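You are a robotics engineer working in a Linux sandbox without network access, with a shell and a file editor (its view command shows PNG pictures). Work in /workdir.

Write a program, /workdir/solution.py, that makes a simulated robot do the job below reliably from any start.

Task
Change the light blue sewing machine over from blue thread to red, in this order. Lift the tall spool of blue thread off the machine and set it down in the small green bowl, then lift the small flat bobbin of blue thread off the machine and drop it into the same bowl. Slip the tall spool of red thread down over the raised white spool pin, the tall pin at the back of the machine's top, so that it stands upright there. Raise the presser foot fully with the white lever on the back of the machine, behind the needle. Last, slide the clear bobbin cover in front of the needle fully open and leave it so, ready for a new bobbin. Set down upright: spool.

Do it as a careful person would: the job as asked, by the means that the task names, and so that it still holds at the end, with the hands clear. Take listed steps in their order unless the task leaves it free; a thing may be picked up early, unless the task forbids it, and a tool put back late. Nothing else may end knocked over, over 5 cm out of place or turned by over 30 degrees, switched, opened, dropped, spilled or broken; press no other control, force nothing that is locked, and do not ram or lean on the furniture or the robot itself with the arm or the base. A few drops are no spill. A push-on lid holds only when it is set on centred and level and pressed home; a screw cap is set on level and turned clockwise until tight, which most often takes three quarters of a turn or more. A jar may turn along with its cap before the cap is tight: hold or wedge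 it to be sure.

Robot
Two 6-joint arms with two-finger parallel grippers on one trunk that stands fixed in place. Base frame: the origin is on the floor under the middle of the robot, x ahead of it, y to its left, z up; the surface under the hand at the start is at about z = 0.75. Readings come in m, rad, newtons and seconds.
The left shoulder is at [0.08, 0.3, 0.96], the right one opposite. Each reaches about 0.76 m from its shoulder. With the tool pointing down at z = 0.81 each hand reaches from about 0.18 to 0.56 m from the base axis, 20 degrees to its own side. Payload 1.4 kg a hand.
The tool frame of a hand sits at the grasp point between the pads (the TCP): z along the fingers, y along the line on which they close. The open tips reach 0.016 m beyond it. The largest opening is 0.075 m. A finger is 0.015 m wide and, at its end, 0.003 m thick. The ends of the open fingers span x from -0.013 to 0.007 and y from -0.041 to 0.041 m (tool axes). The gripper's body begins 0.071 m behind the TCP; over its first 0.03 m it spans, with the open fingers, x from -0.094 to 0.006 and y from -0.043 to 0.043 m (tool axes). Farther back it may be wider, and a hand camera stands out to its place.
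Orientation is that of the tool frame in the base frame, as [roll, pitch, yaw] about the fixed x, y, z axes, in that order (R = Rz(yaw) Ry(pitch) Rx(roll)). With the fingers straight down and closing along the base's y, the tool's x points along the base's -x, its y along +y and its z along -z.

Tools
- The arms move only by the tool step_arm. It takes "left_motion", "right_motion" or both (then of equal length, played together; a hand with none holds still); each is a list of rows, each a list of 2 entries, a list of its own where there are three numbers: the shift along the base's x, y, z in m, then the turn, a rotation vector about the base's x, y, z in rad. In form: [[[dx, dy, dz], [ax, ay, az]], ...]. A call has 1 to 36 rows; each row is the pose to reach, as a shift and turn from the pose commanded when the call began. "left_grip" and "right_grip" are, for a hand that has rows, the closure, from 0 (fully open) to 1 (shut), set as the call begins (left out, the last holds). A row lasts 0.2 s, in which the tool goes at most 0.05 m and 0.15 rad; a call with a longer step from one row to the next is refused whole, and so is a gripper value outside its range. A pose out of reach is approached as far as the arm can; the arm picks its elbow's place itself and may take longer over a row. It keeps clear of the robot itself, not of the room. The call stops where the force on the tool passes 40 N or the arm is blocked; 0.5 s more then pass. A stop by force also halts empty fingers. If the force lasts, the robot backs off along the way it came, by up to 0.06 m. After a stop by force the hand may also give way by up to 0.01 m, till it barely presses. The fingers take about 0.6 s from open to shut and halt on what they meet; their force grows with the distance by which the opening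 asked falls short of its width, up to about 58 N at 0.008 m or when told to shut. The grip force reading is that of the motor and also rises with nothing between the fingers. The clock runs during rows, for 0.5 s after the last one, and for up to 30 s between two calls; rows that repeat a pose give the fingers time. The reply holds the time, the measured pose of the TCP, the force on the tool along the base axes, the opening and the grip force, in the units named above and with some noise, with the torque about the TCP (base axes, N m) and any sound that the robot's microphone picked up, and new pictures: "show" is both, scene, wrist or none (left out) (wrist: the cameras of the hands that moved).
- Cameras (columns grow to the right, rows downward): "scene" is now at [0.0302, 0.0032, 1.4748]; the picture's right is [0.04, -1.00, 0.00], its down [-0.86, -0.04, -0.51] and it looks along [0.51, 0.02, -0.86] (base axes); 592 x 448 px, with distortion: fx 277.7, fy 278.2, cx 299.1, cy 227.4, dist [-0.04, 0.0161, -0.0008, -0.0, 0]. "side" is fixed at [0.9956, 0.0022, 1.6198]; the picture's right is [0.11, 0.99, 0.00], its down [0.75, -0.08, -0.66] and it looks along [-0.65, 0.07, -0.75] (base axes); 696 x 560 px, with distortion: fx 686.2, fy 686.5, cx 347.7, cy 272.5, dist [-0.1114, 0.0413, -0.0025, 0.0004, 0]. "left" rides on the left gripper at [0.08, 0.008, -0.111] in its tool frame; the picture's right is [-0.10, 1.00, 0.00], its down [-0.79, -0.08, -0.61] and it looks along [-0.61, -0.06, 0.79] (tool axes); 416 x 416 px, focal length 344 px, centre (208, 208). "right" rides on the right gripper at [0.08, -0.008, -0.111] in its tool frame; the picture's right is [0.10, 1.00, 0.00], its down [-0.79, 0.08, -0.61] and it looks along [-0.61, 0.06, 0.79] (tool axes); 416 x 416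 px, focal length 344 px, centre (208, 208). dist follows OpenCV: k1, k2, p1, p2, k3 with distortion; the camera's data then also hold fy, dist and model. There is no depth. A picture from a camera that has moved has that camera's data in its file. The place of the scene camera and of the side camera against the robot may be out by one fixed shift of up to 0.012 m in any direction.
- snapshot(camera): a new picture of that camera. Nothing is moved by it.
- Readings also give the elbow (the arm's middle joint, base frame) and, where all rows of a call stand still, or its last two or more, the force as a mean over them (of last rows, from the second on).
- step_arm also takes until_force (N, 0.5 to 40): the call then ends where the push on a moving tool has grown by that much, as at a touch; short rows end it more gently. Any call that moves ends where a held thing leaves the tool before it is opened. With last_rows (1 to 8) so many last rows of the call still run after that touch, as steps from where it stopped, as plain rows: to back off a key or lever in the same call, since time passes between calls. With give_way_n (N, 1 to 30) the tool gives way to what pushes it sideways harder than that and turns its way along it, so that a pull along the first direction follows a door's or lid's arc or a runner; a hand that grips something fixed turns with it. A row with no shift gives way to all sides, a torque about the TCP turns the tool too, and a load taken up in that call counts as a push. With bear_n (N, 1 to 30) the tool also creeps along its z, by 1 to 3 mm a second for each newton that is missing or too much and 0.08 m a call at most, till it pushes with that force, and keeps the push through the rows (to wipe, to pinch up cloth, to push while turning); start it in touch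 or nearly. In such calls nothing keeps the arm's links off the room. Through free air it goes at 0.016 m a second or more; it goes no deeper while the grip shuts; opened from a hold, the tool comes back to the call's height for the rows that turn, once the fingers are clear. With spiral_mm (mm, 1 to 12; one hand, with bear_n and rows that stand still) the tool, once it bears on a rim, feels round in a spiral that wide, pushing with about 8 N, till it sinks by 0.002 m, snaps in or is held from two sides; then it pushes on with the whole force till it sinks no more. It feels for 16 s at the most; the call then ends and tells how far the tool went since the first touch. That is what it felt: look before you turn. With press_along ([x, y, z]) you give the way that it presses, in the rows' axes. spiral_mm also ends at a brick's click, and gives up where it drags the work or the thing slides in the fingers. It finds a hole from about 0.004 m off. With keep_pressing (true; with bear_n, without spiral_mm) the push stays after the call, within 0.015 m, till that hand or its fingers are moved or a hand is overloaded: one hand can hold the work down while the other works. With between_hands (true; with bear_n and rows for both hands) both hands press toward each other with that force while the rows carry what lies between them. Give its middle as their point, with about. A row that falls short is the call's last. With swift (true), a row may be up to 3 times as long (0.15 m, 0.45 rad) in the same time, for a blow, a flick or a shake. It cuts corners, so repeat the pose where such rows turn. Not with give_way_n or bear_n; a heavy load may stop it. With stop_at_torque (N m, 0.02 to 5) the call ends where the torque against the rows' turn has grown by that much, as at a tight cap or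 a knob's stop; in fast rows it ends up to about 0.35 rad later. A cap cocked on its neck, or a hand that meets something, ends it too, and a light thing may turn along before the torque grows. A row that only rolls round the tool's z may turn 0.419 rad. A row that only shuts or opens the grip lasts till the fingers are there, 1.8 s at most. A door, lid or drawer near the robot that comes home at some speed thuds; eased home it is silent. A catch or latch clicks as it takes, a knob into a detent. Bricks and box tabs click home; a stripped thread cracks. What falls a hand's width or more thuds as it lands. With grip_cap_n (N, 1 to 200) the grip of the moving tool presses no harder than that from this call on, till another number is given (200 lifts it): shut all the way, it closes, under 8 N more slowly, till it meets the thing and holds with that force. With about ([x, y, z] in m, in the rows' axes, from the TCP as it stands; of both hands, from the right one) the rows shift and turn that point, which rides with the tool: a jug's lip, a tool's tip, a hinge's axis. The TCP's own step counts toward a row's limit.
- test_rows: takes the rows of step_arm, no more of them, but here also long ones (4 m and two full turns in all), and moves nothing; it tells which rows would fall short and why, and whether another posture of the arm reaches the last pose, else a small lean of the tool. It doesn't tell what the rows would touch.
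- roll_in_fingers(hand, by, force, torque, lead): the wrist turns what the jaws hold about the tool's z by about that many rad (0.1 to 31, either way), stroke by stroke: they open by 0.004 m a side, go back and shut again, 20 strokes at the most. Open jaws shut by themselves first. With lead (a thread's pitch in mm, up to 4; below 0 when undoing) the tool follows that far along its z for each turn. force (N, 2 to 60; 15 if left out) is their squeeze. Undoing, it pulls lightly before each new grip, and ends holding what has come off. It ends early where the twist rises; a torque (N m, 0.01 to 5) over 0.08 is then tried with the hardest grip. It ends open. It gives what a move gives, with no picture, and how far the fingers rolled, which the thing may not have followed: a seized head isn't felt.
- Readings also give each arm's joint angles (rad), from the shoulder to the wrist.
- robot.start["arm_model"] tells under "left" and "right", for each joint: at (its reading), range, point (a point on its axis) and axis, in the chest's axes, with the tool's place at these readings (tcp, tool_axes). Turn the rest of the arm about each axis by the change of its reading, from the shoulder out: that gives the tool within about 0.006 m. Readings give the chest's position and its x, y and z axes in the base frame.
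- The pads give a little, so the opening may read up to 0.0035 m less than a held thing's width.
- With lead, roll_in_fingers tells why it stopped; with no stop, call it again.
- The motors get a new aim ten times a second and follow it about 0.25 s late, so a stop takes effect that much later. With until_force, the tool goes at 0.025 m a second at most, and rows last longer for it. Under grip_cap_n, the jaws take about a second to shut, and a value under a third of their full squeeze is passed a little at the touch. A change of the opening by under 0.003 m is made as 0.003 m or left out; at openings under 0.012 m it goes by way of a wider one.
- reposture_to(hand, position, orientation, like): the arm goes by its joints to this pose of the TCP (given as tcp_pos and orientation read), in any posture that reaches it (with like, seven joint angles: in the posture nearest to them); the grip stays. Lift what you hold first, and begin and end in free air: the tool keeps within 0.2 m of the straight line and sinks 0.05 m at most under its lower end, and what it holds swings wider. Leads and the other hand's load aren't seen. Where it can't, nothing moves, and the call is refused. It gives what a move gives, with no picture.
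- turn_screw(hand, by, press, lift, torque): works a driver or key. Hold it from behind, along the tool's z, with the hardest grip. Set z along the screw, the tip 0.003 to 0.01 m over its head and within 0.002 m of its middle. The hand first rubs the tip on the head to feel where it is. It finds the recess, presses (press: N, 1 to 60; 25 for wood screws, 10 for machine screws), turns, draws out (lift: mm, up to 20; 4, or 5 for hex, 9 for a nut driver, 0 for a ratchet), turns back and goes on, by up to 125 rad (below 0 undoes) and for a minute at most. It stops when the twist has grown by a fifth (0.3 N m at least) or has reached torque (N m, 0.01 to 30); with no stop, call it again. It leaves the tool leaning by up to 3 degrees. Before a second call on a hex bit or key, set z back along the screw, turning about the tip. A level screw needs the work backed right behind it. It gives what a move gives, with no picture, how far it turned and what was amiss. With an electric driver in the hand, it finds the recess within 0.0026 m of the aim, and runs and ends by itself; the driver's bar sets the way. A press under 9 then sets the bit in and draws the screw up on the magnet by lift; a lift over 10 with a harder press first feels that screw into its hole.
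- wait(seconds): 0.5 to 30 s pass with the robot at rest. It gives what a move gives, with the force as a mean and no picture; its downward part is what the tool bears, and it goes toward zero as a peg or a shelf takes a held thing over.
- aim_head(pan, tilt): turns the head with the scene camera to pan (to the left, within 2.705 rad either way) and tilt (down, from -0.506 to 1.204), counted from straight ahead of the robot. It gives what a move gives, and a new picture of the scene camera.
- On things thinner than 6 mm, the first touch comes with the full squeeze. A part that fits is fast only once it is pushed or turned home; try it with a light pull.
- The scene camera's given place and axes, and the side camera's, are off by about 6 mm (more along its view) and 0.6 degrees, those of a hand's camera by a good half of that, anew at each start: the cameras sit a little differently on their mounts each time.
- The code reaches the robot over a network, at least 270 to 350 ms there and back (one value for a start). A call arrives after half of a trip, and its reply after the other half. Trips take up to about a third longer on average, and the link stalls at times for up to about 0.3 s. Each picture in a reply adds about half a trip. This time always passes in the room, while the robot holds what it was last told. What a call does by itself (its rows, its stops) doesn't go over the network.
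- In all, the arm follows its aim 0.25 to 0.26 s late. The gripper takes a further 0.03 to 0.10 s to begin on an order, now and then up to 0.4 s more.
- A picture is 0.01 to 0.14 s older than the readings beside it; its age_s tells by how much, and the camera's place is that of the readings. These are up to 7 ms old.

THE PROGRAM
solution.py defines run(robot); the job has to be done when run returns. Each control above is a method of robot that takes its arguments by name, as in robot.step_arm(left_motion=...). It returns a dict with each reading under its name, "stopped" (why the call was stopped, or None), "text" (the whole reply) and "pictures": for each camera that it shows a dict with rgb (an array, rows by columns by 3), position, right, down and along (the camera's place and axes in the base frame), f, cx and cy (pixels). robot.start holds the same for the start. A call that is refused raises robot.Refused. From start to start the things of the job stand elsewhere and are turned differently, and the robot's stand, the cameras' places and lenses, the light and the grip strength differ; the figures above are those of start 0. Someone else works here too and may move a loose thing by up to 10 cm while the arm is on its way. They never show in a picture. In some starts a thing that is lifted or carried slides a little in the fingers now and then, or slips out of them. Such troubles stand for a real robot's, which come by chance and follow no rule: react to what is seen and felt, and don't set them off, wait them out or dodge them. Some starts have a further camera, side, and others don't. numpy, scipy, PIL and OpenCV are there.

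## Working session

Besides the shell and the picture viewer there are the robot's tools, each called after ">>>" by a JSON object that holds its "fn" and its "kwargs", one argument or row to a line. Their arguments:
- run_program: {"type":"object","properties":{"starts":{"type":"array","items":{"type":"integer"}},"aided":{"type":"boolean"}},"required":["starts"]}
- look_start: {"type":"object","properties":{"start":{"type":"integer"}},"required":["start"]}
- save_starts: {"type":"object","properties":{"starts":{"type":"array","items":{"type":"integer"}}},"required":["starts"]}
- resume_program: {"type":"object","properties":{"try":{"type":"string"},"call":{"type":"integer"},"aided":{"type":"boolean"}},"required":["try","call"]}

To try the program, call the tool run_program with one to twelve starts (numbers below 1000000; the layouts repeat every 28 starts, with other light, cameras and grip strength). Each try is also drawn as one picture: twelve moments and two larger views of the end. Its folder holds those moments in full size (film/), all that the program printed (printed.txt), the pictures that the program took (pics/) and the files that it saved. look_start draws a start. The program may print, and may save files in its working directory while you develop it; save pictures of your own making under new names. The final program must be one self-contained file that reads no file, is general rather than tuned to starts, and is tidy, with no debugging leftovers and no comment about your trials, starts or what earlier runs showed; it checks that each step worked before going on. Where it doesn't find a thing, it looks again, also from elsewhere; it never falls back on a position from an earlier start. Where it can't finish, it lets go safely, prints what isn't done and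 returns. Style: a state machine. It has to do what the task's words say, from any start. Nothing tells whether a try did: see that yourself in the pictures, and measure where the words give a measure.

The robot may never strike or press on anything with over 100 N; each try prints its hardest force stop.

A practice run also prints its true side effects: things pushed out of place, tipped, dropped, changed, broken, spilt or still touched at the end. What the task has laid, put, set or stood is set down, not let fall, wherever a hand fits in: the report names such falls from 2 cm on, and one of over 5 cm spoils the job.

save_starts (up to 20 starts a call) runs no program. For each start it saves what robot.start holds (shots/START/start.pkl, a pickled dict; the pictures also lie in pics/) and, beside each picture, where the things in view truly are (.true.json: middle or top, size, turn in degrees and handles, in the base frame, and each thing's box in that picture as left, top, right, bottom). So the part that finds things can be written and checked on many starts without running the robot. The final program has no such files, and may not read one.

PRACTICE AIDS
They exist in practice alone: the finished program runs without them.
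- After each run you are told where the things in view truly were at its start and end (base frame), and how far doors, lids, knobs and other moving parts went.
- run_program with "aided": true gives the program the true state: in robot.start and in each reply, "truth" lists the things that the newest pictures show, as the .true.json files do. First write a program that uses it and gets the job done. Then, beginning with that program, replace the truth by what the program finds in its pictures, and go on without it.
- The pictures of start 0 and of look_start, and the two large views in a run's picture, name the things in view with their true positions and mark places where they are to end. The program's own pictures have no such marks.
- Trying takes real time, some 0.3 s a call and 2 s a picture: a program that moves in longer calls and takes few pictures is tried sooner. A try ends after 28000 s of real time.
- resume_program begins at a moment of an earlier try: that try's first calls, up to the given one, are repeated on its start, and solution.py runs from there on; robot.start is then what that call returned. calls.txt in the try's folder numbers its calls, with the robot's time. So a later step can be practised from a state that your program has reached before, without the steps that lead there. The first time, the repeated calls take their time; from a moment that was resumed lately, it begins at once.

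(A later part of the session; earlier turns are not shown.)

```bash
cd /workdir; cat src/d_view.py src/e_chain.py src/f_room.py
```

```text
# ---------------------------------------------------------------- pictures and edge fitting

class View:
    """A picture with its lens. `camera` is its pose as the robot reports it."""

    def __init__(self, picture):
        self.rgb = np.asarray(picture['rgb'], np.float32)
        self.height, self.width = self.rgb.shape[:2]
        self.focal = np.array([picture['f'], picture.get('fy', picture['f'])])
        self.centre = np.array([picture['cx'], picture['cy']]) - 0.5
        self.dist = np.array(picture.get('dist', np.zeros(5)), float)
        self.camera = pose(picture['position'], nearest_rotation(np.c_[picture['right'], picture['down'], picture['along']]))
        self.clear = np.zeros((self.height, self.width), np.uint8)
        self.clear[3:-3, 3:-3] = 1
        self._slopes = {}

    def project(self, points):
        xy = points[..., :2] / np.maximum(points[..., 2:], 0.005)
        if self.dist.any():
            k1, k2, p1, p2, k3 = self.dist
            x, y = xy[..., :1], xy[..., 1:]
            r2 = np.minimum(x * x + y * y, 4.0)
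            xy = xy * (1 + r2 * (k1 + r2 * (k2 + r2 * k3))) + np.concatenate(
                [2 * p1 * x * y + p2 * (r2 + 2 * x * x), p1 * (r2 + 2 * y * y) + 2 * p2 * x * y], -1)
        return xy * self.focal + self.centre

    def rays(self, pixels):
        xy = (np.asarray(pixels, float).reshape(-1, 1, 2) - self.centre) / self.focal
        xy = cv2.undistortPoints(xy, np.eye(3), self.dist)[:, 0]
        return np.c_[xy, np.ones(len(xy))]

    def hide(self, points, margin):
        """Leave the convex hull of these points (camera frame) out of all fits."""
        hull = cv2.convexHull(np.clip(np.rint(self.project(points)), -5000, 5000).astype(np.int32))
        cv2.fillConvexPoly(self.clear, hull, 0)
        cv2.polylines(self.clear, [hull], True, 0, 2 * margin + 1)

    def is_clear(self, pixels):
        return self.at(self.clear, pixels) > 0

    def colours(self, pixels):
        spots = np.asarray(pixels, np.float32).reshape(len(pixels), -1, 2)
        found = cv2.remap(self.rgb, spots, None, cv2.INTER_LINEAR, borderMode=cv2.BORDER_REPLICATE)
        return found.reshape(np.shape(pixels)[:-1] + (3,))

    def tint(self, name):
        """How well each pixel has this colour, from 0 to 1."""
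        smooth = cv2.GaussianBlur(self.rgb, (0, 0), 0.7)
        logs = np.log(smooth + 10)
        greys = logs[np.ptp(logs, axis=2) < 0.2]
        r, g, b = np.moveaxis(logs - np.median(greys - greys.mean(1, keepdims=True), 0), 2, 0)
        ramp = lambda value, start, end: np.clip((value - start) / (end - start), 0, 1)
        return {'light blue': ramp(b - r, .1, .22) * ramp(b - r, .6, .45) * ramp(smooth[..., 2], 70, 100),
                'green': ramp(g - (r + b) / 2, .04, .08) * ramp(b - r, -.25, -.12) * ramp(g - b, -.04, .02),
                'red': ramp(r - g, .35, .6) * ramp(g - b, .28, .16),
                'blue': ramp(b - r, .3, .5) * ramp(b - g, .18, .3)}[name]

    def at(self, image, pixels):
        u = np.clip(np.rint(pixels[..., 0]).astype(int), 0, self.width - 1)
        v = np.clip(np.rint(pixels[..., 1]).astype(int), 0, self.height - 1)
        return image[v, u]

    def slopes(self, blur):
        """Per colour mix and pixel the direction of the edge there, of length 0 (none) to 1 (strong)."""
        if blur not in self._slopes:
            smooth = cv2.GaussianBlur(self.rgb, (0, 0), blur)
            brightness = smooth.max(2)[None, :, :, None] + 60
            slope = np.stack([np.moveaxis(np.gradient(smooth, axis=a) @ COLOUR_MIX.T, 2, 0) for a in (1, 0)], -1)
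            slope *= 2.5 * blur / brightness
            self._slopes[blur] = slope / (np.linalg.norm(slope, axis=-1, keepdims=True) + 0.09)
        return self._slopes[blur]


class Fit:
    """The pose of a shape in a camera's frame, found from a guess with the covariance of a twist in the shape's frame."""

    def __init__(self, view, shape, guess, covariance, search=True):
        self.view, self.shape, self.guess, self.pose = view, shape, guess, guess
        self.covariance = covariance
        self.information = np.zeros((6, 6))
        self.seen = self.found = self.names = ()
        if search:
            self._search()
        for reach in (4.0, 3.0, 2.0, 2.0):
            self._refine(reach)

    @property
    def count(self):
        return int(np.sum(self.found))

    @property
    def share(self):
        return self.count / max(len(self.found), 1)

    def share_of(self, *names):
        chosen = np.isin(self.names, names)
        return float(np.mean(self.found[chosen])) if chosen.any() else 0.0

    def _samples(self, spacing):
        """The edge samples that show, about `spacing` pixels apart: pixels, normals and how they follow a twist."""
        index, points, out, mix = self.shape.edges(place(inv(self.pose)))
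        at = lambda p: self.view.project(apply(self.pose, p))
        pixels = at(points)
        cell = np.c_[np.floor(pixels / spacing), mix]
        keep = np.unique(cell, axis=0, return_index=True)[1]
        keep = keep[apply(self.pose, points[keep])[:, 2] > 0.02]
        index, points, out, mix, pixels = index[keep], points[keep], out[keep], mix[keep], pixels[keep]
        by_shift = np.stack([(at(points + 1e-5 * e) - pixels) / 1e-5 for e in np.eye(3)], -1)
        normals = unit(np.einsum('nij,nj->ni', by_shift, self.shape.tangent[index])[:, ::-1] * [1, -1])
        normals *= np.sign(np.einsum('ni,nij,nj->n', normals, by_shift, out))[:, None]
        by_twist = np.concatenate([by_shift, np.cross(points[:, None], by_shift)], -1)
        return index, points, pixels, normals, mix, by_twist

    def _search(self):
        """Annealed random search for the pose whose edges agree best with the picture."""
        _, points, pixels, normals, mix, by_twist = self._samples(5.0)
        near = np.all((pixels > -60) & (pixels < [self.view.width + 60, self.view.height + 60]), 1)
        if near.sum() < 8:
            return
        random = np.random.default_rng(0)
        pick = random.permutation(np.flatnonzero(near))[:260]
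        points, normals, mix, by_twist = points[pick], normals[pick], mix[pick], by_twist[pick]
        root = np.linalg.cholesky(self.covariance)
        motion = np.einsum('ni,nij->nj', normals, by_twist) @ root
        squares, modes = np.linalg.eigh(motion.T @ motion / len(pick))
        sway = np.sqrt(np.maximum(squares, 1e-9))
        blurs = [b for b in (6.0, 3.0) if b < sway.max() / 1.5] + [1.5, 1.5]
        trials = random.normal(size=(int(np.clip(np.prod(1 + 2.5 * sway / blurs[0]) * 12, 500, 12000)), 6)) * 1.3
        trials[0] = 0
        for blur in blurs[:1] + blurs:
            at = self.view.project(apply(self.guess @ twist_pose(trials @ (root @ modes).T), points))
            u = np.clip(np.rint(at[..., 0]).astype(int), 0, self.view.width - 1)
            v = np.clip(np.rint(at[..., 1]).astype(int), 0, self.view.height - 1)
            slope = self.view.slopes(blur)[mix, v, u]
            agree = dot(slope, normals) - 0.7 * np.abs(slope[..., 0] * normals[:, 1] - slope[..., 1] * normals[:, 0])
            score = np.where(self.view.clear[v, u], np.maximum(agree, 0), 0.15).sum(1) - 0.4 * dot(trials, trials)
            best = trials[np.argsort(-score)[:16]]
            jitter = np.minimum(0.5 * blur / sway, 0.7) * random.normal(size=(50, 16, 6)) * random.random((50, 16, 1))
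            trials = np.r_[best, (best + jitter).reshape(-1, 6)]
        self.pose = self.guess @ twist_pose(root @ modes @ best[0])

    def _refine(self, reach):
        """Measure each edge across its line, within `reach` pixels, and fit the pose to the measurements."""
        index, _, pixels, normals, mix, by_twist = self._samples(3.0)
        keep = self.view.is_clear(pixels + 2 * normals) & self.view.is_clear(pixels - 2 * normals)
        index, pixels, normals, mix, by_twist = index[keep], pixels[keep], normals[keep], mix[keep], by_twist[keep]
        self.names, self.found = self.shape.name[index], np.zeros(len(index), bool)
        if len(index) < 6:
            return
        across = np.arange(-reach - 2.5, reach + 2.51, 0.5)
        spots = (pixels[:, None, None] + across[None, :, None, None] * normals[:, None, None]
                + np.array([-1.0, 0, 1])[None, None, :, None] * (normals[:, ::-1] * [1, -1])[:, None, None])
        colours = self.view.colours(spots).mean(2)
        profile = np.einsum('nsc,nc->ns', colours, COLOUR_MIX[mix]) / (colours.max((1, 2))[:, None] + 60)
        kernel = np.array([-.15, -.3, -.35, -.2, 0, .2, .35, .3, .15])
        rise = np.lib.stride_tricks.sliding_window_view(profile, 9, 1) @ kernel
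        left, middle, right = rise[:, :-2], rise[:, 1:-1], rise[:, 2:]
        places = across[5:-5]
        peaks = np.where((middle >= left) & (middle > right), middle, 0)
        k = (peaks * np.exp(-0.5 * (places / reach) ** 2)).argmax(1)
        n = np.arange(len(k))
        bend = np.minimum(left[n, k] - 2 * middle[n, k] + right[n, k], -1e-9)
        offset = places[k] + 0.25 * np.clip((left[n, k] - right[n, k]) / bend, -1, 1)
        strength = np.clip((peaks[n, k] - 0.025) / 0.06, 0, 1)
        J = np.einsum('ni,nij->nj', normals, by_twist)
        prior = np.linalg.inv(self.covariance)
        so_far, step = pose_twist(inv(self.guess) @ self.pose), np.zeros(6)
        for _ in range(5):
            error = offset - J @ step
            weight = strength / (1 + (error / (0.3 * reach)) ** 2) ** 2 / 0.8 ** 2
            self.information = J.T @ (J * weight[:, None])
            step = np.linalg.solve(self.information + prior, J.T @ (weight * offset) - prior @ so_far)
        self.pose = self.pose @ twist_pose(step)
        self.found = (strength > 0.15) & (np.abs(offset - J @ step) < 1.2)
        self.seen = index, pixels, normals, offset, weight, J


# ---------------------------------------------------------------- kinematics and calibration

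class Chain:
    """An arm's joints as the robot describes them. Takes one posture or a stack of them."""

    WEIGHTS = np.array([1, 1, 1, 0.2, 0.2, 0.2])

    def __init__(self, model, chest):
        self.used = np.flatnonzero(np.any(model['axis'], 1))
        self.rest = np.array(model['at'])[self.used]
        self.points = apply(chest, model['point'])[self.used]
        self.ways = unit(model['axis'])[self.used] @ axes(chest).T
        self.tool = chest @ pose(model['tcp'], nearest_rotation(np.transpose(model['tool_axes'])))
        self.screws = np.zeros((6, 4, 4))
        self.screws[:, :3, :3], self.screws[:, :3, 3] = skew(self.ways), np.cross(self.points, self.ways)
        self.low, self.high = np.array(model['range'])[self.used].T + [[0.05], [-0.05]]
        upper_arm, forearm = unit(np.diff(self.points[1:4], axis=0))
        self.straight_elbow = self.rest[2] - np.arccos(upper_arm @ forearm)
        self.low[2] = self.straight_elbow + 0.2

    def forward(self, q):
        """The tool's pose, and a point on and the direction of each joint's axis."""
        angles = (q - self.rest)[..., None, None]
        links = np.eye(4) + np.sin(angles) * self.screws + (1 - np.cos(angles)) * (self.screws @ self.screws)
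        for j in range(1, 6):
            links[..., j, :, :] = links[..., j - 1, :, :] @ links[..., j, :, :]
        return (links[..., 5, :, :] @ self.tool, dot(axes(links), self.points[:, None]) + place(links),
                dot(axes(links), self.ways[:, None]))

    def solve(self, target, q, limited=True):
        """The postures for the target poses, starting from q, and whether they get there."""
        shape = target.shape[:-2]
        q, target = np.broadcast_to(q, shape + (6,)).reshape(-1, 6).copy(), target.reshape(-1, 4, 4)
        busy, size = np.arange(len(q)), np.zeros(len(q))
        for _ in range(30):
            tool, points, ways = self.forward(q[busy])
            miss = difference(target[busy], tool) * self.WEIGHTS
            size[busy] = length(miss)
            J = np.concatenate([np.cross(ways, place(tool)[:, None] - points), ways], -1) * self.WEIGHTS
            damping = (2e-5 + 0.05 * size[busy] ** 2)[:, None, None] * np.eye(6)
            step = np.linalg.solve(J @ J.swapaxes(1, 2) + damping, J @ miss[..., None])[..., 0]
            new = q[busy] + step * np.minimum(1, 0.4 / (np.abs(step).max(1, keepdims=True) + 1e-9))
            new = np.clip(new, self.low, self.high) if limited else new
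            moving = length(new - q[busy]) > 2e-4
            q[busy], busy = new, busy[moving]
            if not len(busy):
                break
        return q.reshape(shape + (6,)), size.reshape(shape) < 0.5 * MM

    def slack(self, q):
        """How far the postures keep from the joints' ends, in rad."""
        return np.minimum(q - self.low, self.high - q).min(-1)


class Calibration:
    """Where an arm's hand truly is in the machine's frame, learnt from poses measured with its camera.

    The errors are the joints' offsets, a twist of the arm's root and a twist of the tool. What they leave over is
    taken as a smooth function of the posture (a Gaussian process).
    """

    PRIOR = np.diag(np.r_[np.radians([1, 1.2, 1.2, 4.5, 3, 3]), mm(9, 9, 9), np.radians([.6, .6, 1]),
                          mm(2, 2, 2), np.radians([.4, .4, .4])] ** 2)
    LEFT_OVER, REACH, NOISE = spread(1.0, 0.2), 0.5, spread(0.2, 0.06)

    def __init__(self, chain, base):
        self.chain, self.base = chain, base
        self.errors = np.zeros(18)
        self.postures, self.seen, self.noise = np.zeros((0, 6)), np.zeros((0, 4, 4)), np.zeros((0, 6, 6))
        self.slopes, self.precision, self.weights = np.zeros((0, 18)), np.zeros((0, 0)), np.zeros((0, 6))

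    def _root(self, errors):
        """The offsets leave the tool point in place in the resting posture."""
        moved = place(self.chain.forward(self.chain.rest + errors[..., :6])[0]) - place(self.chain.tool)
        return twist_pose(errors[..., 6:12]) @ self.base @ pose(-moved)

    def _rigid(self, q, errors):
        return self._root(errors) @ self.chain.forward(q + errors[..., :6])[0] @ twist_pose(errors[..., 12:])

    def _slopes(self, q):
        nudged = self._rigid(q[..., None, :], self.errors + 1e-5 * np.eye(18))
        return pose_twist(inv(self._rigid(q, self.errors))[..., None, :, :] @ nudged).swapaxes(-1, -2) / 1e-5

    def _likeness(self, q):
        return np.exp(-0.5 * (length(q[..., None, :] - self.postures) / self.REACH) ** 2)

    def _left_over(self, q):
        return twist_pose(self._likeness(q) @ self.weights @ self.LEFT_OVER)

    def tool(self, q):
        return self._rigid(q, self.errors) @ self._left_over(q)

    def joints(self, q):
        return apply(self._root(self.errors), self.chain.forward(q + self.errors[:6])[1])

    def solve(self, target, q):
        """The readings at which the tool is truly at the target poses, and whether it gets there."""
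        offsets, from_root = self.errors[:6], inv(self._root(self.errors))
        for _ in range(2):
            q, reached = self.chain.solve(from_root @ target @ inv(twist_pose(self.errors[12:]) @ self._left_over(q)),
                                          q + offsets)
            q = q - offsets
        return q, reached & (self.chain.slack(q) > 0)

    def slack(self, q):
        return np.minimum(self.chain.slack(q), self.chain.slack(q + self.errors[:6]))

    def doubt(self, q):
        """Covariance of the tool's pose, as a twist in its own frame."""
        J = self._slopes(q)
        shared = J @ self.PRIOR @ self.slopes.T + np.kron(self._likeness(q), self.LEFT_OVER)
        return J @ self.PRIOR @ J.T + self.LEFT_OVER + self.NOISE - shared @ self.precision @ shared.T

    def learn(self, q, tool, covariance):
        self.postures, self.seen = np.r_[self.postures, [q]], np.r_[self.seen, [tool]]
        self.noise = np.r_[self.noise, [covariance + self.NOISE]]
        count = len(self.postures)
        noise = np.einsum('ij,iab->iajb', np.eye(count), self.noise).reshape(6 * count, -1)
        unexplained = noise + np.kron(self._likeness(self.postures), self.LEFT_OVER)
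        for _ in range(4 if count < 6 else 1):
            self.slopes = self._slopes(self.postures).reshape(-1, 18)
            misses = pose_twist(inv(self._rigid(self.postures, self.errors)) @ self.seen).ravel()
            self.precision = np.linalg.inv(self.slopes @ self.PRIOR @ self.slopes.T + unexplained)
            weights = self.precision @ (misses + self.slopes @ self.errors)
            self.errors, self.weights = self.PRIOR @ self.slopes.T @ weights, weights.reshape(-1, 6)


# ---------------------------------------------------------------- keeping clear

def box(x, y, z):
    """The distance function of a box, given by its spans in mm."""
    low, high = np.transpose([x, y, z]) * MM

    def distance(points):
        out = np.abs(points - (low + high) / 2) - (high - low) / 2
        return length(np.maximum(out, 0)) + np.minimum(out.max(-1), 0)
    return distance


def post(foot, radius, height):
    """The distance function of a cylinder that stands on the pose `foot`; sizes in mm."""
    def distance(points):
        p = apply(inv(foot), points)
        out = np.stack([length(p[..., :2]) - radius * MM, np.abs(p[..., 2] - height * MM / 2) - height * MM / 2], -1)
        return length(np.maximum(out, 0)) + np.minimum(out.max(-1), 0)
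    return distance


def dish(foot):
    """The distance function of the bowl's wall."""
    def distance(points):
        p = apply(inv(foot), points)
        p = np.stack([length(p[..., :2]), p[..., 2]], -1)[..., None, :]
        a, way = BOWL_WALL[:-1] * MM, np.diff(BOWL_WALL, axis=0) * MM
        return length(p - a - np.clip(dot(p - a, way) / dot(way, way), 0, 1)[..., None] * way).min(-1) - 2 * MM
    return distance


class Room:
    """What the arms keep clear of, by name, in the machine's frame."""

    def __init__(self, base):
        plate = box((-150, 165), (-420, 420), (800, 865))
        mast = box((-100, 0), (-50, 50), (800, 1600))
        self.solids = {
            'table': lambda points: points[..., 2],
            'plate': lambda points: plate(apply(inv(base), points)),
            'mast': lambda points: mast(apply(inv(base), points)),
            'top': box((-198, 59), (-79, 19), (162, 236)),
            'head': box((-198, -110), (-71, 19), (126, 170)),
            'pillar': box((-30, 59), (-79, 19), (0, 170)),
            'bed': box((-214, 60), (-80, 20), (0, 67)),
            'foot': box((-208, 60), (-88, 23), (0, 41)),
            'needle': box((-163, -135), (-42, 0), (67, 126)),
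            'stitch dial': box((-103, -52), (-95, -79), (172, 223)),
            'tension dial': box((-140, -126), (-85, -79), (190, 218)),
            'reverse lever': box((-7, 17), (-97, -79), (90, 112)),
            'handwheel': box((59, 84), (-62, 2), (158, 222)),
            'plugs': box((59, 100), (-65, 0), (0, 110)),
            'thread guide': box((-150, -118), (-12, 10), (236, 252)),
            'lever': box((-159, -139), (19, 62), (120, 172)),
            'pin': post(PIN, PIN_RADIUS, PIN_HEIGHT),
            'winder': post(WINDER, 10, 14),
            'knob': post(KNOB, 8, 14),
        }

    def distance(self, points, ignore=()):
        return np.min([solid(points) for name, solid in self.solids.items() if name not in ignore], 0)


def finger_points():
    """Points on a finger, with y counted outward from its pad."""
    sections = np.array([(-71, -70, 24), (-45, -47, 19), (-15, -28, 6), (1, -17.3, 4.5), (15.2, -4.6, 3)])
    points = []
    for z in (15.2, 10, 4, -3, -11, -20, -30, -43, -57, -71):
        top, thickness = (np.interp(z, sections[:, 0], column) for column in sections.T[1:])
        points += [(x, y, z) for x in np.linspace(top, 6.5, 3) for y in (0, thickness)]
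    return np.array(points)


def hand_balls(gap, camera):
    """Centres in the tool frame, and radii, of balls that fill a hand and its camera."""
    fingers = [on_finger(finger_points(), side, gap) * MM for side in (-1, 1)]
    body = grid((-82, -56, -31, -6), (-33, -11, 11, 33), (-86,)).T * MM
    motor = grid((-44,), (0,), (-120, -145, -170)).T * MM
    cube = apply(camera, grid((-12.5, 12.5), (-12.5, 12.5), (-25, 0)).T * MM)
    stalk = np.linspace(mm(-10, 0, -130), cube.mean(0), 5)
    parts = [(np.concatenate(fingers), 0), (body, 15), (motor, 36), (cube, 0), (stalk, 12.5)]
    return np.concatenate([p for p, _ in parts]), np.concatenate([np.full(len(p), r * MM) for p, r in parts])


def arm_balls(joints):
    """Centres and radii of balls along the forearm and the wrist."""
    shares = np.linspace(0, 1, 6)[:, None]
    forearm = joints[..., 2:3, :] * (1 - shares) + joints[..., 3:4, :] * shares
    return np.concatenate([forearm, joints[..., 4:5, :]], -2), np.full(7, 45 * MM)
```

```bash
cd /workdir; cat src/g_arm.py src/h_find.py dev/hook.py dev/x0.py dev/x1.py dev/show.py dev/lib.py dev/joint.py dev/mont.py
```

```text
# ---------------------------------------------------------------- an arm

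class Trouble(Exception):
    """A step could not be carried out."""


class Arm:
    """Moves one arm in the machine's frame, and looks through its camera."""

    LAG = np.array([6, 12, 9, 5, 5, 5]) * 1e-3       # by so much each joint trails its command
    PLAY = np.array([2.8, 0, 0, 0, 0, 0]) * 1e-3     # the first joint has no weight on it to take up its play
    OPEN = 75 * MM

    def __init__(self, robot, side):
        self.robot, self.side = robot, side
        start = robot.start
        self.chain = Chain(start['arm_model'][side], pose(start['chest position'], np.transpose(start['chest axes'])))
        self.q = self.chain.rest
        self._read(start)
        self.command = self.reading
        self.calibration = self.room = self.held = None
        view = View(start['pictures'][side])
        guess = inv(view.camera) @ self.reading
        fit = Fit(view, fingers_shape(self.gap), guess, carried(spread([2, 2, 4], 0.2), inv(guess)))
        self.camera = inv(fit.pose if fit.share > 0.5 else guess)

    def settle_in(self, room, base):
        self.room, self.calibration = room, Calibration(self.chain, base)

    @property
    def tool(self):
        return self.calibration.tool(self.q)

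    def _read(self, reply):
        value = lambda name: np.array(reply[f'{self.side}_{name}'], float)
        self.reading = pose(value('tcp_pos'), Rotation.from_euler('xyz', value('orientation')).as_matrix())
        motors = self.chain.solve(self.reading, value('joint angles')[self.chain.used], limited=False)[0]
        self.q = np.clip(self.q, motors - self.PLAY, motors + self.PLAY)
        self.gap, self.squeeze, self.force = float(value('finger_gap')), value('grasp_force'), value('contact_force')

    # ------------------------------------------------------------ moving

    def _send(self, commands, **options):
        rows = difference(commands, self.command)
        reply = self.robot.step_arm(**{f'{self.side}_motion': rows.reshape(-1, 2, 3).tolist()}, **options)
        self._read(reply)
        self.command = self.reading if reply['stopped'] else commands[-1]
        return reply

    def _lag(self):
        return self.chain.solve(self.command, self.q, limited=False)[0] - self.q

    def follow(self, postures, afresh=False, **options):
        """Go through the postures, one a row, leading each joint by its lag. Tells whether nothing stopped the arm."""
        lag = np.clip(self._lag(), -self.LAG, self.LAG) if afresh else self._lag()
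        leads = []
        for step in np.diff(np.r_[[self.q], postures], axis=0):
            way = np.sign(step) * (np.abs(step) > 3e-4)
            ahead = np.maximum(way * lag, -self.LAG)
            lag = np.where(way, way * np.maximum(ahead, np.minimum(ahead + 2 * np.abs(step), self.LAG)), lag)
            leads.append(lag)
        commands = self._in_short_steps(postures + leads)
        before = postures[np.abs(postures[:, 0] - postures[-1, 0]) > 3 * self.PLAY[0]]
        self.q = before[-1] if len(before) else self.q
        return not any(self._send(commands[i:i + 36], **options)['stopped'] for i in range(0, len(commands), 36))

    def _in_short_steps(self, postures):
        commands = [self.command]
        for command in self.chain.forward(postures)[0]:
            count = self._rows_for(commands[-1], command, 45 * MM, 0.14)
            commands += list(between(commands[-1], command, np.arange(1, count + 1) / count))
        return np.array(commands[1:])

    @staticmethod
    def _rows_for(A, B, shift, turn):
        step = difference(A, B)
        return int(max(length(step[:3]) / shift, length(step[3:]) / turn)) + 1

    def sweep(self, start, end):
        """Postures on the joints' straight way, a row apart."""
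        tools = self.chain.forward(np.linspace(start, end, 5))[0]
        steps = difference(tools[1:], tools[:-1])
        count = int(4 * max(length(steps[:, :3]).max() / (32 * MM), length(steps[:, 3:]).max() / 0.11)) + 1
        return np.linspace(start, end, count + 1)[1:]

    def clearance(self, q, gap=None, ignore=(), held=None):
        """The least distance to the room at each posture. `held` is the pose of a spool in the tool frame."""
        centres, radii = hand_balls(self.gap if gap is None else gap, self.camera)
        links, link_radii = arm_balls(self.calibration.joints(q))
        if held is not None:
            centres, radii = np.r_[centres, apply(held, np.outer([10, 22, 34], UP) * MM)], np.r_[radii, mm(16, 16, 16)]
        points = np.concatenate([apply(self.calibration.tool(q), centres), links], -2)
        return (self.room.distance(points, ignore) - np.r_[radii, link_radii]).min(-1)

    def _is_free(self, start, end, margin):
        """Whether the joints' straight way keeps `margin` clear, or as clear as its ends do."""
        tools = self.chain.forward(np.array([start, end]))[0]
        way = np.linspace(start, end, self._rows_for(*tools, 12 * MM, 0.06) + 2)
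        clear = self.clearance(way, held=self.held)
        from_start = np.r_[0, np.cumsum(length(np.diff(place(self.chain.forward(way)[0]), axis=0)))]
        eased = np.minimum(clear[0] + 0.1 * from_start, clear[-1] + 0.1 * (from_start[-1] - from_start))
        return np.all(clear >= np.minimum(margin, eased - 1.5 * MM))

    def _route(self, goal, margin):
        """Postures to go by: none if the way is free, or else the cheapest of some raised and drawn-back ones."""
        if self._is_free(self.q, goal, margin):
            return []
        ends = self.calibration.tool(np.array([self.q, goal]))
        vias = []
        for end, q in zip(ends, (self.q, goal)):
            rise, retreat, aside = grid((0, 40, 100, 180, 280), (0, 50, 120, 200), (-80, 0, 80)) * MM
            backward = -unit(end[:3, 2] * [1, 1, 0])
            shifts = np.outer(rise, UP) + np.outer(retreat, backward) + np.outer(aside, np.cross(UP, backward))
            postures, reached = self.calibration.solve(shifted(end, shifts), q)
            postures = postures[reached]
            vias.append([q] + list(postures[self.clearance(postures, held=self.held) > margin]))
        cost = lambda *way: length(np.diff(way, axis=0) * [2, 2, 1.5, 1, 1, 0.5]).sum()
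        known = {}

        def is_free(a, b):
            key = a.tobytes() + b.tobytes()
            if key not in known:
                known[key] = self._is_free(a, b, margin)
            return known[key]
        for a, b in sorted(itertools.product(*vias), key=lambda via: cost(self.q, *via, goal)):
            if len(known) < 400 and is_free(self.q, a) and is_free(b, goal) and is_free(a, b):
                return [a, b]
        raise Trouble(f'the {self.side} arm finds no free way')

    def travel(self, goal, margin=25 * MM):
        """Go to a posture, round whatever is in the way."""
        stops = [self.q, *self._route(goal, margin), goal]
        way = [self.sweep(a, b) for a, b in zip(stops, stops[1:]) if length(a - b) > 1e-6]
        if way and not self.follow(np.concatenate(way), afresh=True):
            raise Trouble(f'the {self.side} arm was stopped on its way')

    def posture_for(self, target):
        q, reached = self.calibration.solve(target, self.q)
        if not np.all(reached):
            raise Trouble(f'out of the {self.side} arm\'s reach')
        return q

    def glide(self, target, step=8 * MM, **options):
        """Go straight to a pose, by `step` a row. Tells whether nothing stopped the arm."""
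        count = self._rows_for(self.tool, target, step, step / 0.15)
        way = between(self.tool, target, np.arange(1, count + 1) / count)
        return self.follow(self.calibration.solve(way, self.q)[0], **options)

    def home_in(self, target, tolerance=1 * MM, tries=6):
        """Go straight to a pose and correct until the readings agree. Tells whether they do."""
        for _ in range(tries):
            self.glide(target)
            miss = difference(target, self.tool)
            if np.all(np.abs(miss[:3]) < tolerance) and length(miss[3:]) < 1.2 * DEGREE:
                return True
        return False

    def set_gap(self, gap, **options):
        closure = float(np.clip(1 - gap / self.OPEN, 0, 1))
        self._send(self.command[None], **{f'{self.side}_grip': closure}, **options)

    # ------------------------------------------------------------ looking

    def picture(self):
        """A picture taken at rest, without the hand itself."""
        view = View(self._send(self.command[None], show='wrist')['pictures'][self.side])
        from_tool = inv(self.camera)
        for side in (-1, 1):
            finger = on_finger(np.r_[finger_points(), FINGER_OUTLINE], side, self.gap) * MM
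            for low, high in ((-21, 16), (-47, -14), (-72, -39)):
                part = finger[(finger[:, 2] > low * MM) & (finger[:, 2] < high * MM)]
                view.hide(apply(from_tool, part), 2)
        view.hide(apply(from_tool, grid((-94, 7), (-75, 75), (-100, -68)).T * MM), 2)
        view.camera = self.tool @ self.camera
        return view

    def correct(self, view):
        """Fit the machine in a picture just taken and learn from it. Tells whether the fit was good."""
        doubt = carried(2 * self.calibration.doubt(self.q) + spread(0.7, 0.15), self.tool)
        fit = Fit(view, MACHINE, inv(view.camera), doubt)
        good = fit.count >= 40 and fit.share > 0.55
        if good:
            tool = inv(self.camera @ fit.pose)
            noise = np.linalg.inv(fit.information + np.linalg.inv(spread(50, 10)))
            self.calibration.learn(self.q, tool, carried(noise, inv(tool)))
            view.camera = self.tool @ self.camera
        return good

    def look(self):
        view = self.picture()
        self.correct(view)
        return view

    def pose_to_see(self, point, heading, elevation, distance, below=8, roll=0):
        """Tool poses from which the camera sees a point `below` degrees under the middle of the upright picture."""
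        sight = hand_pose(point, heading, elevation, roll) @ pose(-np.multiply.outer(distance, UP))
        return sight @ turned(90) @ turned(np.negative(below), ALONG) @ inv(self.camera)


# ---------------------------------------------------------------- finding things

TABLE_HEIGHT = 0.75


def find_machine(view):
    """The machine's pose in the base frame from a picture of the scene camera, or None."""
    inside = grid(range(-205, 60, 26), (-72, -30, 12), (55, 140, 175, 230)).T * MM
    inside = inside[MACHINE.solid(inside) == MACHINE.IN_BODY]
    tint = view.tint('light blue') * view.clear
    x, y, yaw = grid(np.arange(0.3, 0.95, 0.02), np.arange(-0.6, 0.7, 0.02), range(0, 360, 15))
    guesses = pose(np.c_[x, y, np.full(len(x), TABLE_HEIGHT)]) @ turned(yaw)
    scores = np.concatenate([view.at(tint, view.project(apply(inv(view.camera) @ some, inside))).mean(1)
                             for some in np.array_split(guesses, 20)])
    fits = []
    for _ in range(4):
        best = scores.argmax()
        fits.append(Fit(view, MACHINE, inv(view.camera) @ guesses[best], spread([15, 12, 7], [0.6, 0.6, 5])))
        scores[np.abs((yaw - yaw[best] + 180) % 360 - 180) < 20] = 0
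    fit = max(fits, key=lambda fit: fit.count * fit.share)
    return view.camera @ fit.pose if fit.count > 30 and fit.share > 0.55 else None




# ================= development only =================
import pickle, time, traceback
np.set_printoptions(linewidth=200, suppress=True, precision=1)
SC = np.r_[[1e3] * 3, [57.3] * 3]
LOG = []; FITS = []; VIEWS = []
class Logged:
    def __init__(s, r): s._r = r; s.start = r.start; s.Refused = r.Refused; LOG.append(dict(name='start', kw={}, o=r.start))
    def __getattr__(s, n):
        def call(**kw):
            o = getattr(s._r, n)(**kw); LOG.append(dict(name=n, kw=kw, o=o))
            if o.get('stopped'): print('  #%d stopped:' % (len(LOG) - 1), o['stopped'])
            return o
        return call
_fit_init = Fit.__init__
def _fit(s, *a, **k):
    _fit_init(s, *a, **k)
    FITS.append(dict(call=len(LOG) - 1, names=sorted(set(map(str, s.shape.name))), guess=s.guess, pose=s.pose, info=s.information, count=s.count, share=s.share,
                     pixels=s.seen[1] if len(s.seen) else np.zeros((0, 2)), found=s.found, camera=s.view.camera, cov=s.covariance, size=s.view.width))
Fit.__init__ = _fit
_correct = Arm.correct
def _corr(s, view, *a, **k):
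    before = s.tool; g = _correct(s, view, *a, **k); f = FITS[-1]
    print('  #%d %s fit %d %.2f' % (len(LOG) - 1, s.side, f['count'], f['share']), 'ok' if g else 'BAD', 'moved', difference(s.tool, before) * SC, 'at', place(s.tool) * 1e3,
          'h%.0f p%.0f' % (heading_of(s.tool[:3, 2]), -np.degrees(np.arcsin(s.tool[2, 2]))))
    VIEWS.append(dict(call=len(LOG) - 1, side=s.side, camera=view.camera, tool=s.tool, q=s.q, good=g, fit=len(FITS) - 1, clear=view.clear.copy(), gap=s.gap, mount=s.camera))
    return g
Arm.correct = _corr
_run = run
def run(robot):
    try: _run(Logged(robot))
    except Exception: traceback.print_exc()
    finally: pickle.dump(dict(log=LOG, fits=FITS, views=VIEWS), open('log.pkl', 'wb'))
def park(arm):
    side = 1 if arm.side == 'left' else -1
    q = arm.chain.solve(hand_pose((0.28, 0.3 * side, 1.05), 0, 50), arm.chain.rest)[0]
    arm.follow(arm.sweep(arm.q, q), afresh=True)

def calibrate(arm):
    middle = mm(-80, -30, 140)
    shoulder = arm.calibration.joints(arm.q)[1]
    natural = heading_of(middle - shoulder)
    aside = np.sign(natural + (1 if arm.side == 'right' else -1) * 20)
    for swing, elevation, distance, roll, margin in ((5, 28, 420, 0, 90), (35, 18, 340, 12, 55), (-10, 35, 340, -12, 45), (15, 8, 300, 0, 40)):
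        dh, de, dd = grid(range(-40, 41, 10), range(-15, 31, 7), range(-60, 121, 30))
        tools = arm.pose_to_see(middle, natural + aside * swing + dh, elevation + de, (distance + dd) * MM, 6, roll)
        q, ok = arm.calibration.solve(tools, arm.q)
        cost = np.where(ok & (arm.calibration.slack(q) > 0.15), (dh / 15) ** 2 + (de / 10) ** 2 + (dd / 50) ** 2, np.inf)
        for i in np.argsort(cost)[:200]:
            if np.isfinite(cost[i]) and arm.clearance(q[i], ignore=('plate', 'mast')) > margin * MM and arm.clearance(q[i]) > 30 * MM: break
        else: print('no view'); continue
        print('view', dh[i], de[i], dd[i])
        arm.travel(q[i], 30 * MM); arm.look()
    print(arm.side, 'offsets', np.degrees(arm.calibration.errors[:6]), arm.calibration.errors[6:12] * SC, arm.calibration.errors[12:] * SC)

def setup(robot):
    arms = [Arm(robot, s) for s in ('left', 'right')]
    for a in arms: park(a)
    view = View(robot.snapshot(camera='scene')['pictures']['scene'])
    M = find_machine(view); print('machine', pose_twist(M) * SC)
    room = Room(inv(M))
    for a in arms: a.settle_in(room, inv(M))
    return arms, room

def visit(arm, xyz, heading, pitch, margin=15, look=True):
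    T = hand_pose(mm(*xyz), heading, pitch)
    q, ok = arm.calibration.solve(T, arm.q); c = arm.clearance(q) / MM
    if not ok or c < margin: print('skip', xyz, heading, pitch, ok, round(c)); return
    arm.travel(q)
    print('   miss', difference(arm.tool, T) * SC, 'lag', arm._lag() * 1e3)
    if look: return arm.look()
def run(robot):
    (L, R), room = setup(robot)
    room.solids['spool'] = post(PIN, 13, 44)
    calibrate(L)
    for w in (((-80, 80, 300), -45, 42), ((-30, 35, 300), -45, 40), ((-20, 30, 290), -60, 30), ((-25, 30, 270), -45, 15), ((-35, 15, 305), -20, 40), ((-10, 50, 275), -70, 20),
              ((-80, 30, 330), -30, 55), ((-149, 95, 140), -80, 38), ((-175, 70, 150), -50, 42), ((-185, 65, 150), -20, 42), ((-150, 85, 170), -70, 60), ((-60, 150, 70), -25, 45), ((-200, 200, 250), -20, 50)):
        visit(L, *w)
    L.travel(L.chain.solve(hand_pose((0.28, 0.3, 1.05), 0, 50), L.chain.rest)[0])
    calibrate(R)
    for w in (((-50, -100, 300), 45, 42), ((-5, -60, 290), 45, 35), ((-15, -50, 300), 20, 45), ((10, -70, 275), 65, 25), ((-20, -70, 330), 45, 55),
              ((-150, -125, 100), 80, 50), ((-150, -115, 85), 85, 40), ((-175, -120, 100), 45, 55), ((-160, -135, 130), 70, 75), ((-235, -100, 100), 10, 45)):
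        visit(R, *w)
from lib import *
import os
def load(run):
    d=sorted(glob.glob(f'/workdir/runs/{int(run):03d}_*'))[0];return pickle.load(open(d+'/log.pkl','rb'))
def picture(D,call):
    o=D['log'][call]['o'];return list(o['pictures'].items())[0]
def overlay(D,call,s=1.5,fits=True):
    c,p=picture(D,call);im=cv2.resize(p['rgb'][...,::-1],None,fx=s,fy=s,interpolation=cv2.INTER_CUBIC)
    for f in D['fits'] if fits else ():
        if f['call']==call and f['size']==p['rgb'].shape[1]:
            for px,ok in zip(f['pixels'],f['found']): cv2.circle(im,tuple(np.rint(((px+.5)*s-.5)*4).astype(int)),3,(0,255,0) if ok else (0,0,255),-1,cv2.LINE_AA,2)
    return np.ascontiguousarray(im[::-1,::-1]) if c in('left','right') else im
if __name__=='__main__':
    D=load(sys.argv[1]);calls=[i for i,e in enumerate(D['log']) if i and e['o'].get('pictures')]
    a=sys.argv[2] if len(sys.argv)>2 else ':'
    if ':' in a:
        lo,hi=a.split(':');calls=[c for c in calls if int(lo or 0)<=c<=int(hi or 1e9)]
    else: calls=list(map(int,a.split(',')))
    s=float(sys.argv[3]) if len(sys.argv)>3 else 1
    print(calls)
    mont([overlay(D,c,s*(416/picture(D,c)[1]['rgb'].shape[1]),len(sys.argv)<5) for c in calls],'/tmp/m.png',max(1,min(len(calls),int(1700/416/s))),1,labels=calls)
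import sys,glob,pickle;sys.path.insert(0,'/workdir/dev')
for f in sorted(glob.glob('/workdir/src/*.py')):
    exec(compile(open(f).read(),f,'exec'))
from mont import mont
from data import pics
def draw(fit,s=2,flip=True,im=None):
    v=fit.view
    if im is None: im=cv2.resize(np.clip(v.rgb[...,::-1],0,255).astype(np.uint8),None,fx=s,fy=s,interpolation=cv2.INTER_CUBIC)
    if len(fit.seen):
        for p,ok in zip(fit.seen[1],fit.found):
            cv2.circle(im,tuple(np.rint(((p+.5)*s-.5)*4).astype(int)),3,(0,255,0) if ok else (0,0,255),-1,cv2.LINE_AA,2)
    return np.ascontiguousarray(im[::-1,::-1]) if flip else im
from lib import *
def param_step(make,P,fits,sig,free=None,verbose=True):
    keys=free or list(P);S=make(P);D=[make({**P,k:P[k]+1e-4}) for k in keys]
    H=np.zeros((len(keys),)*2);b=np.zeros(len(keys));ss=[]
    for f in fits:
        if not len(f.seen):continue
        index,pix,nrm,off,w,J=f.seen;eye=inv(f.pose)[:3,3]
        at=lambda s:f.view.project(apply(f.pose,s.outline(eye)[0][index]))
        p0=at(S);r=dot(pix+off[:,None]*nrm-p0,nrm)
        G=np.stack([dot(at(d)-p0,nrm)/1e-4 if len(d.centre)==len(S.centre) else 0*r for d in D],1)
        pr=np.linalg.inv(f.covariance);A=np.linalg.inv(J.T@(J*w[:,None])+pr);B=G.T@(J*w[:,None])
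        bj=J.T@(w*r)-pr@pose_twist(inv(f.guess)@f.pose)
        H+=G.T@(G*w[:,None])-B@A@B.T;b+=G.T@(w*r)-B@A@bj;ss.append(r[f.found])
    pw=np.array([1/sig(k)**2 for k in keys]);d=np.linalg.solve(H+np.diag(pw),b)
    if verbose:print('rms',np.concatenate(ss).std().round(3),'share',np.mean([f.share for f in fits]).round(3))
    return {**P,**{k:round(P[k]+x,3) for k,x in zip(keys,d)}}
import sys,cv2,numpy as np
def mont(files,out,cols=3,scale=1.0,crop=None,labels=None):
    ims=[]
    for i,f in enumerate(files):
        im=cv2.imread(f) if isinstance(f,str) else f.copy()
        if crop: im=im[crop[1]:crop[3],crop[0]:crop[2]]
        im=cv2.resize(im,None,fx=scale,fy=scale,interpolation=cv2.INTER_CUBIC if scale>1 else cv2.INTER_AREA)
        l=labels[i] if labels else (f[-28:] if isinstance(f,str) else '')
        cv2.putText(im,str(l),(3,14),0,0.45,(0,255,255),1)
        ims.append(im)
    h=max(i.shape[0] for i in ims);w=max(i.shape[1] for i in ims)
    rows=(len(ims)+cols-1)//cols
    M=np.zeros((rows*h,cols*w,3),np.uint8)
    for k,im in enumerate(ims):
        M[k//cols*h:k//cols*h+im.shape[0],k%cols*w:k%cols*w+im.shape[1]]=im
    cv2.imwrite(out,M)
if __name__=='__main__':
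    mont(sys.argv[4:],sys.argv[1],int(sys.argv[2]),float(sys.argv[3]))
```

```bash
cd /workdir; cat runs/007_start26/printed.txt; cat runs/007_start26/calls.txt | head -70; cd dev; python show.py 7 : 0.68
```

```text
machine [645.3 -93.8 753.1  -0.    0.   -0.7]
view 0.0 -1.0 0.0
  #5 left fit 263 0.91 ok moved [-10.5 -21.1  17.2  -3.8  -5.6  -1.1] at [-271.4  132.9  295.3] h-44 p52
view 0.0 -1.0 0.0
  #7 left fit 385 0.88 ok moved [-0.8 -0.2 -1.4  0.3  0.2 -0.1] at [-132.1  165.6  206.9] h-66 p48
view 0.0 -8.0 30.0
  #9 left fit 270 0.84 ok moved [-1.1 -0.6  0.5  0.   0.1 -0.2] at [-263.9   80.3  254.3] h-42 p58
view 0.0 -1.0 0.0
  #11 left fit 347 0.83 ok moved [ 0.7  0.5  0.5 -0.   0.  -0. ] at [-176.4  113.2  167.3] h-55 p39
left offsets [ 0.5  0.3 -0.3 -6.9 -0.3 -0.4] [-1.6 -5.4  1.8  0.1  0.1 -0.1] [ 0.5 -0.4  0.1  0.1  0.1  0. ]
skip (-80, 80, 300) -45 42 False 3
skip (-30, 35, 300) -45 40 False -7
skip (-20, 30, 290) -60 30 False -3
   miss [-1.2  0.8  1.5  0.4  0.8 -0.1] lag [  6.9   9.9  13.9 -31.3   7.9   5.6]
  #13 left fit 77 0.97 ok moved [-0.8 -1.  -0.5 -0.1  0.2 -0.1] at [-26.5  29.4 272.4] h-45 p15
skip (-35, 15, 305) -20 40 False -6
skip (-10, 50, 275) -70 20 False 17
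skip (-80, 30, 330) -30 55 False 13
   miss [-1.6  0.4 -1.8 -0.2  0.4  0. ] lag [  7.1  13.1 -18.7   0.9  10.3   1.1]
  #15 left fit 294 0.78 ok moved [ 0.2 -0.6  0.9  0.1 -0.1  0. ] at [-150.5   94.5  139.3] h-80 p38
skip (-175, 70, 150) -50 42 True 14
skip (-185, 65, 150) -20 42 True 1
   miss [-3.7  1.9 -6.1  0.5  1.3 -0.1] lag [  7.1   6.5 -17.8  -5.   10.1   5.6]
  #17 left fit 3 0.01 BAD moved [0. 0. 0. 0. 0. 0.] at [-151.3   85.4  157.4] h-72 p61
   miss [-7.7  3.1 -9.   0.6  1.5 -0. ] lag [ -6.   13.9 -16.9  -9.1   5.5   5. ]
  #19 left fit 60 1.00 ok moved [-0.4 -0.9  1.2 -0.2  0.  -0.1] at [-66.8 151.8  64. ] h-25 p46
   miss [ 0.4  1.2 -0.1 -0.  -0.5  0.3] lag [ 7.3 -5.2 -3.6 18.5  0.9  4.2]
  #21 left fit 172 0.94 ok moved [-0.3 -0.7  0.2 -0.2 -0.  -0.2] at [-200.5  199.9  250.1] h-20 p49
view 0.0 -1.0 0.0
  #24 right fit 274 0.85 ok moved [-8.8 -5.2  5.6  1.7 -0.9 -3.4] at [-309.7 -141.5  283.4] h24 p57
view 0.0 -1.0 0.0
  #26 right fit 389 0.89 ok moved [-2.  -2.9  1.5  0.5 -0.2 -0.4] at [-186.  -192.9  212.1] h65 p47
view 0.0 -1.0 30.0
  #28 right fit 177 0.80 ok moved [-0.4  2.3  0.2 -0.3 -0.  -0.1] at [-264.3  -59.7  278.4] h-4 p65
view 0.0 -1.0 30.0
  #30 right fit 310 0.89 ok moved [ 0.2 -1.3  0.4 -0.1  0.1  0.4] at [-233.4 -142.2  176.7] h36 p39
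right offsets [-0.6  0.6  0.4 -1.9 -0.4  3. ] [ -6.3 -10.2   3.3  -0.4  -0.5  -0.4] [ 0.3  0.3 -1.4  0.  -0.2  0. ]
   miss [-0.5  2.5  1.3 -0.1  0.   0.1] lag [ 0.4  7.1  6.2 -4.9  0.8  3.4]
  #32 right fit 209 0.89 ok moved [-0.6  0.7  0.3  0.   0.2 -0.1] at [-51.  -96.8 301.5] h45 p42
skip (-5, -60, 290) 45 35 False 19
skip (-15, -50, 300) 20 45 False -36
skip (10, -70, 275) 65 25 False -34
skip (-20, -70, 330) 45 55 False -29
   miss [-0.1 -2.2 -0.5  0.   0.1 -0.2] lag [11.1 11.1  8.6 -7.1  5.9  7.7]
  #34 right fit 238 0.82 ok moved [ 0.9  0.8  0.3 -0.  -0.1  0.2] at [-149.4 -126.4   99.5] h80 p50
   miss [ 0.4 -1.2 -2.2 -0.1  0.2 -0.1] lag [-3.9  5.7  0.3 -4.6 -6.8 -4.2]
  #36 right fit 191 0.72 ok moved [ 0.3 -0.4  0.3 -0.1 -0.1 -0.1] at [-149.2 -116.7   83.2] h85 p40
skip (-175, -120, 100) 45 55 True -10
skip (-160, -135, 130) 70 75 True -17
   miss [-2.5 -0.2 -3.2 -0.2  0.5  0.2] lag [ 4.5  7.6  3.8 -4.9  6.4  7.1]
  #38 right fit 214 0.83 ok moved [-2.2  0.4  0.4  0.2  0.   0.1] at [-239.8  -99.7   97.2] h10 p46
1 2.8 s step_arm
2 5.2 s step_arm
3 5.5 s snapshot
4 10.2 s step_arm
5 11.3 s step_arm
6 15.7 s step_arm
7 16.8 s step_arm
8 20.6 s step_arm
9 21.6 s step_arm
10 24.5 s step_arm
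11 25.6 s step_arm
12 29.6 s step_arm
13 30.6 s step_arm
14 35.5 s step_arm
15 36.6 s step_arm
16 39.4 s step_arm
17 40.4 s step_arm
18 44.5 s step_arm
19 45.5 s step_arm
20 48.6 s step_arm
21 49.6 s step_arm
22 52.9 s step_arm
23 54.6 s step_arm
24 55.7 s step_arm
25 59.8 s step_arm
26 60.8 s step_arm
27 64.7 s step_arm
28 65.8 s step_arm
29 68.5 s step_arm
30 69.5 s step_arm
31 73.4 s step_arm
32 74.4 s step_arm
33 78.6 s step_arm
34 79.6 s step_arm
35 81.9 s step_arm
36 82.9 s step_arm
37 88.1 s step_arm
38 89.2 s step_arm
[3, 5, 7, 9, 11, 13, 15, 17, 19, 21, 24, 26, 28, 30, 32, 34, 36, 38]
```

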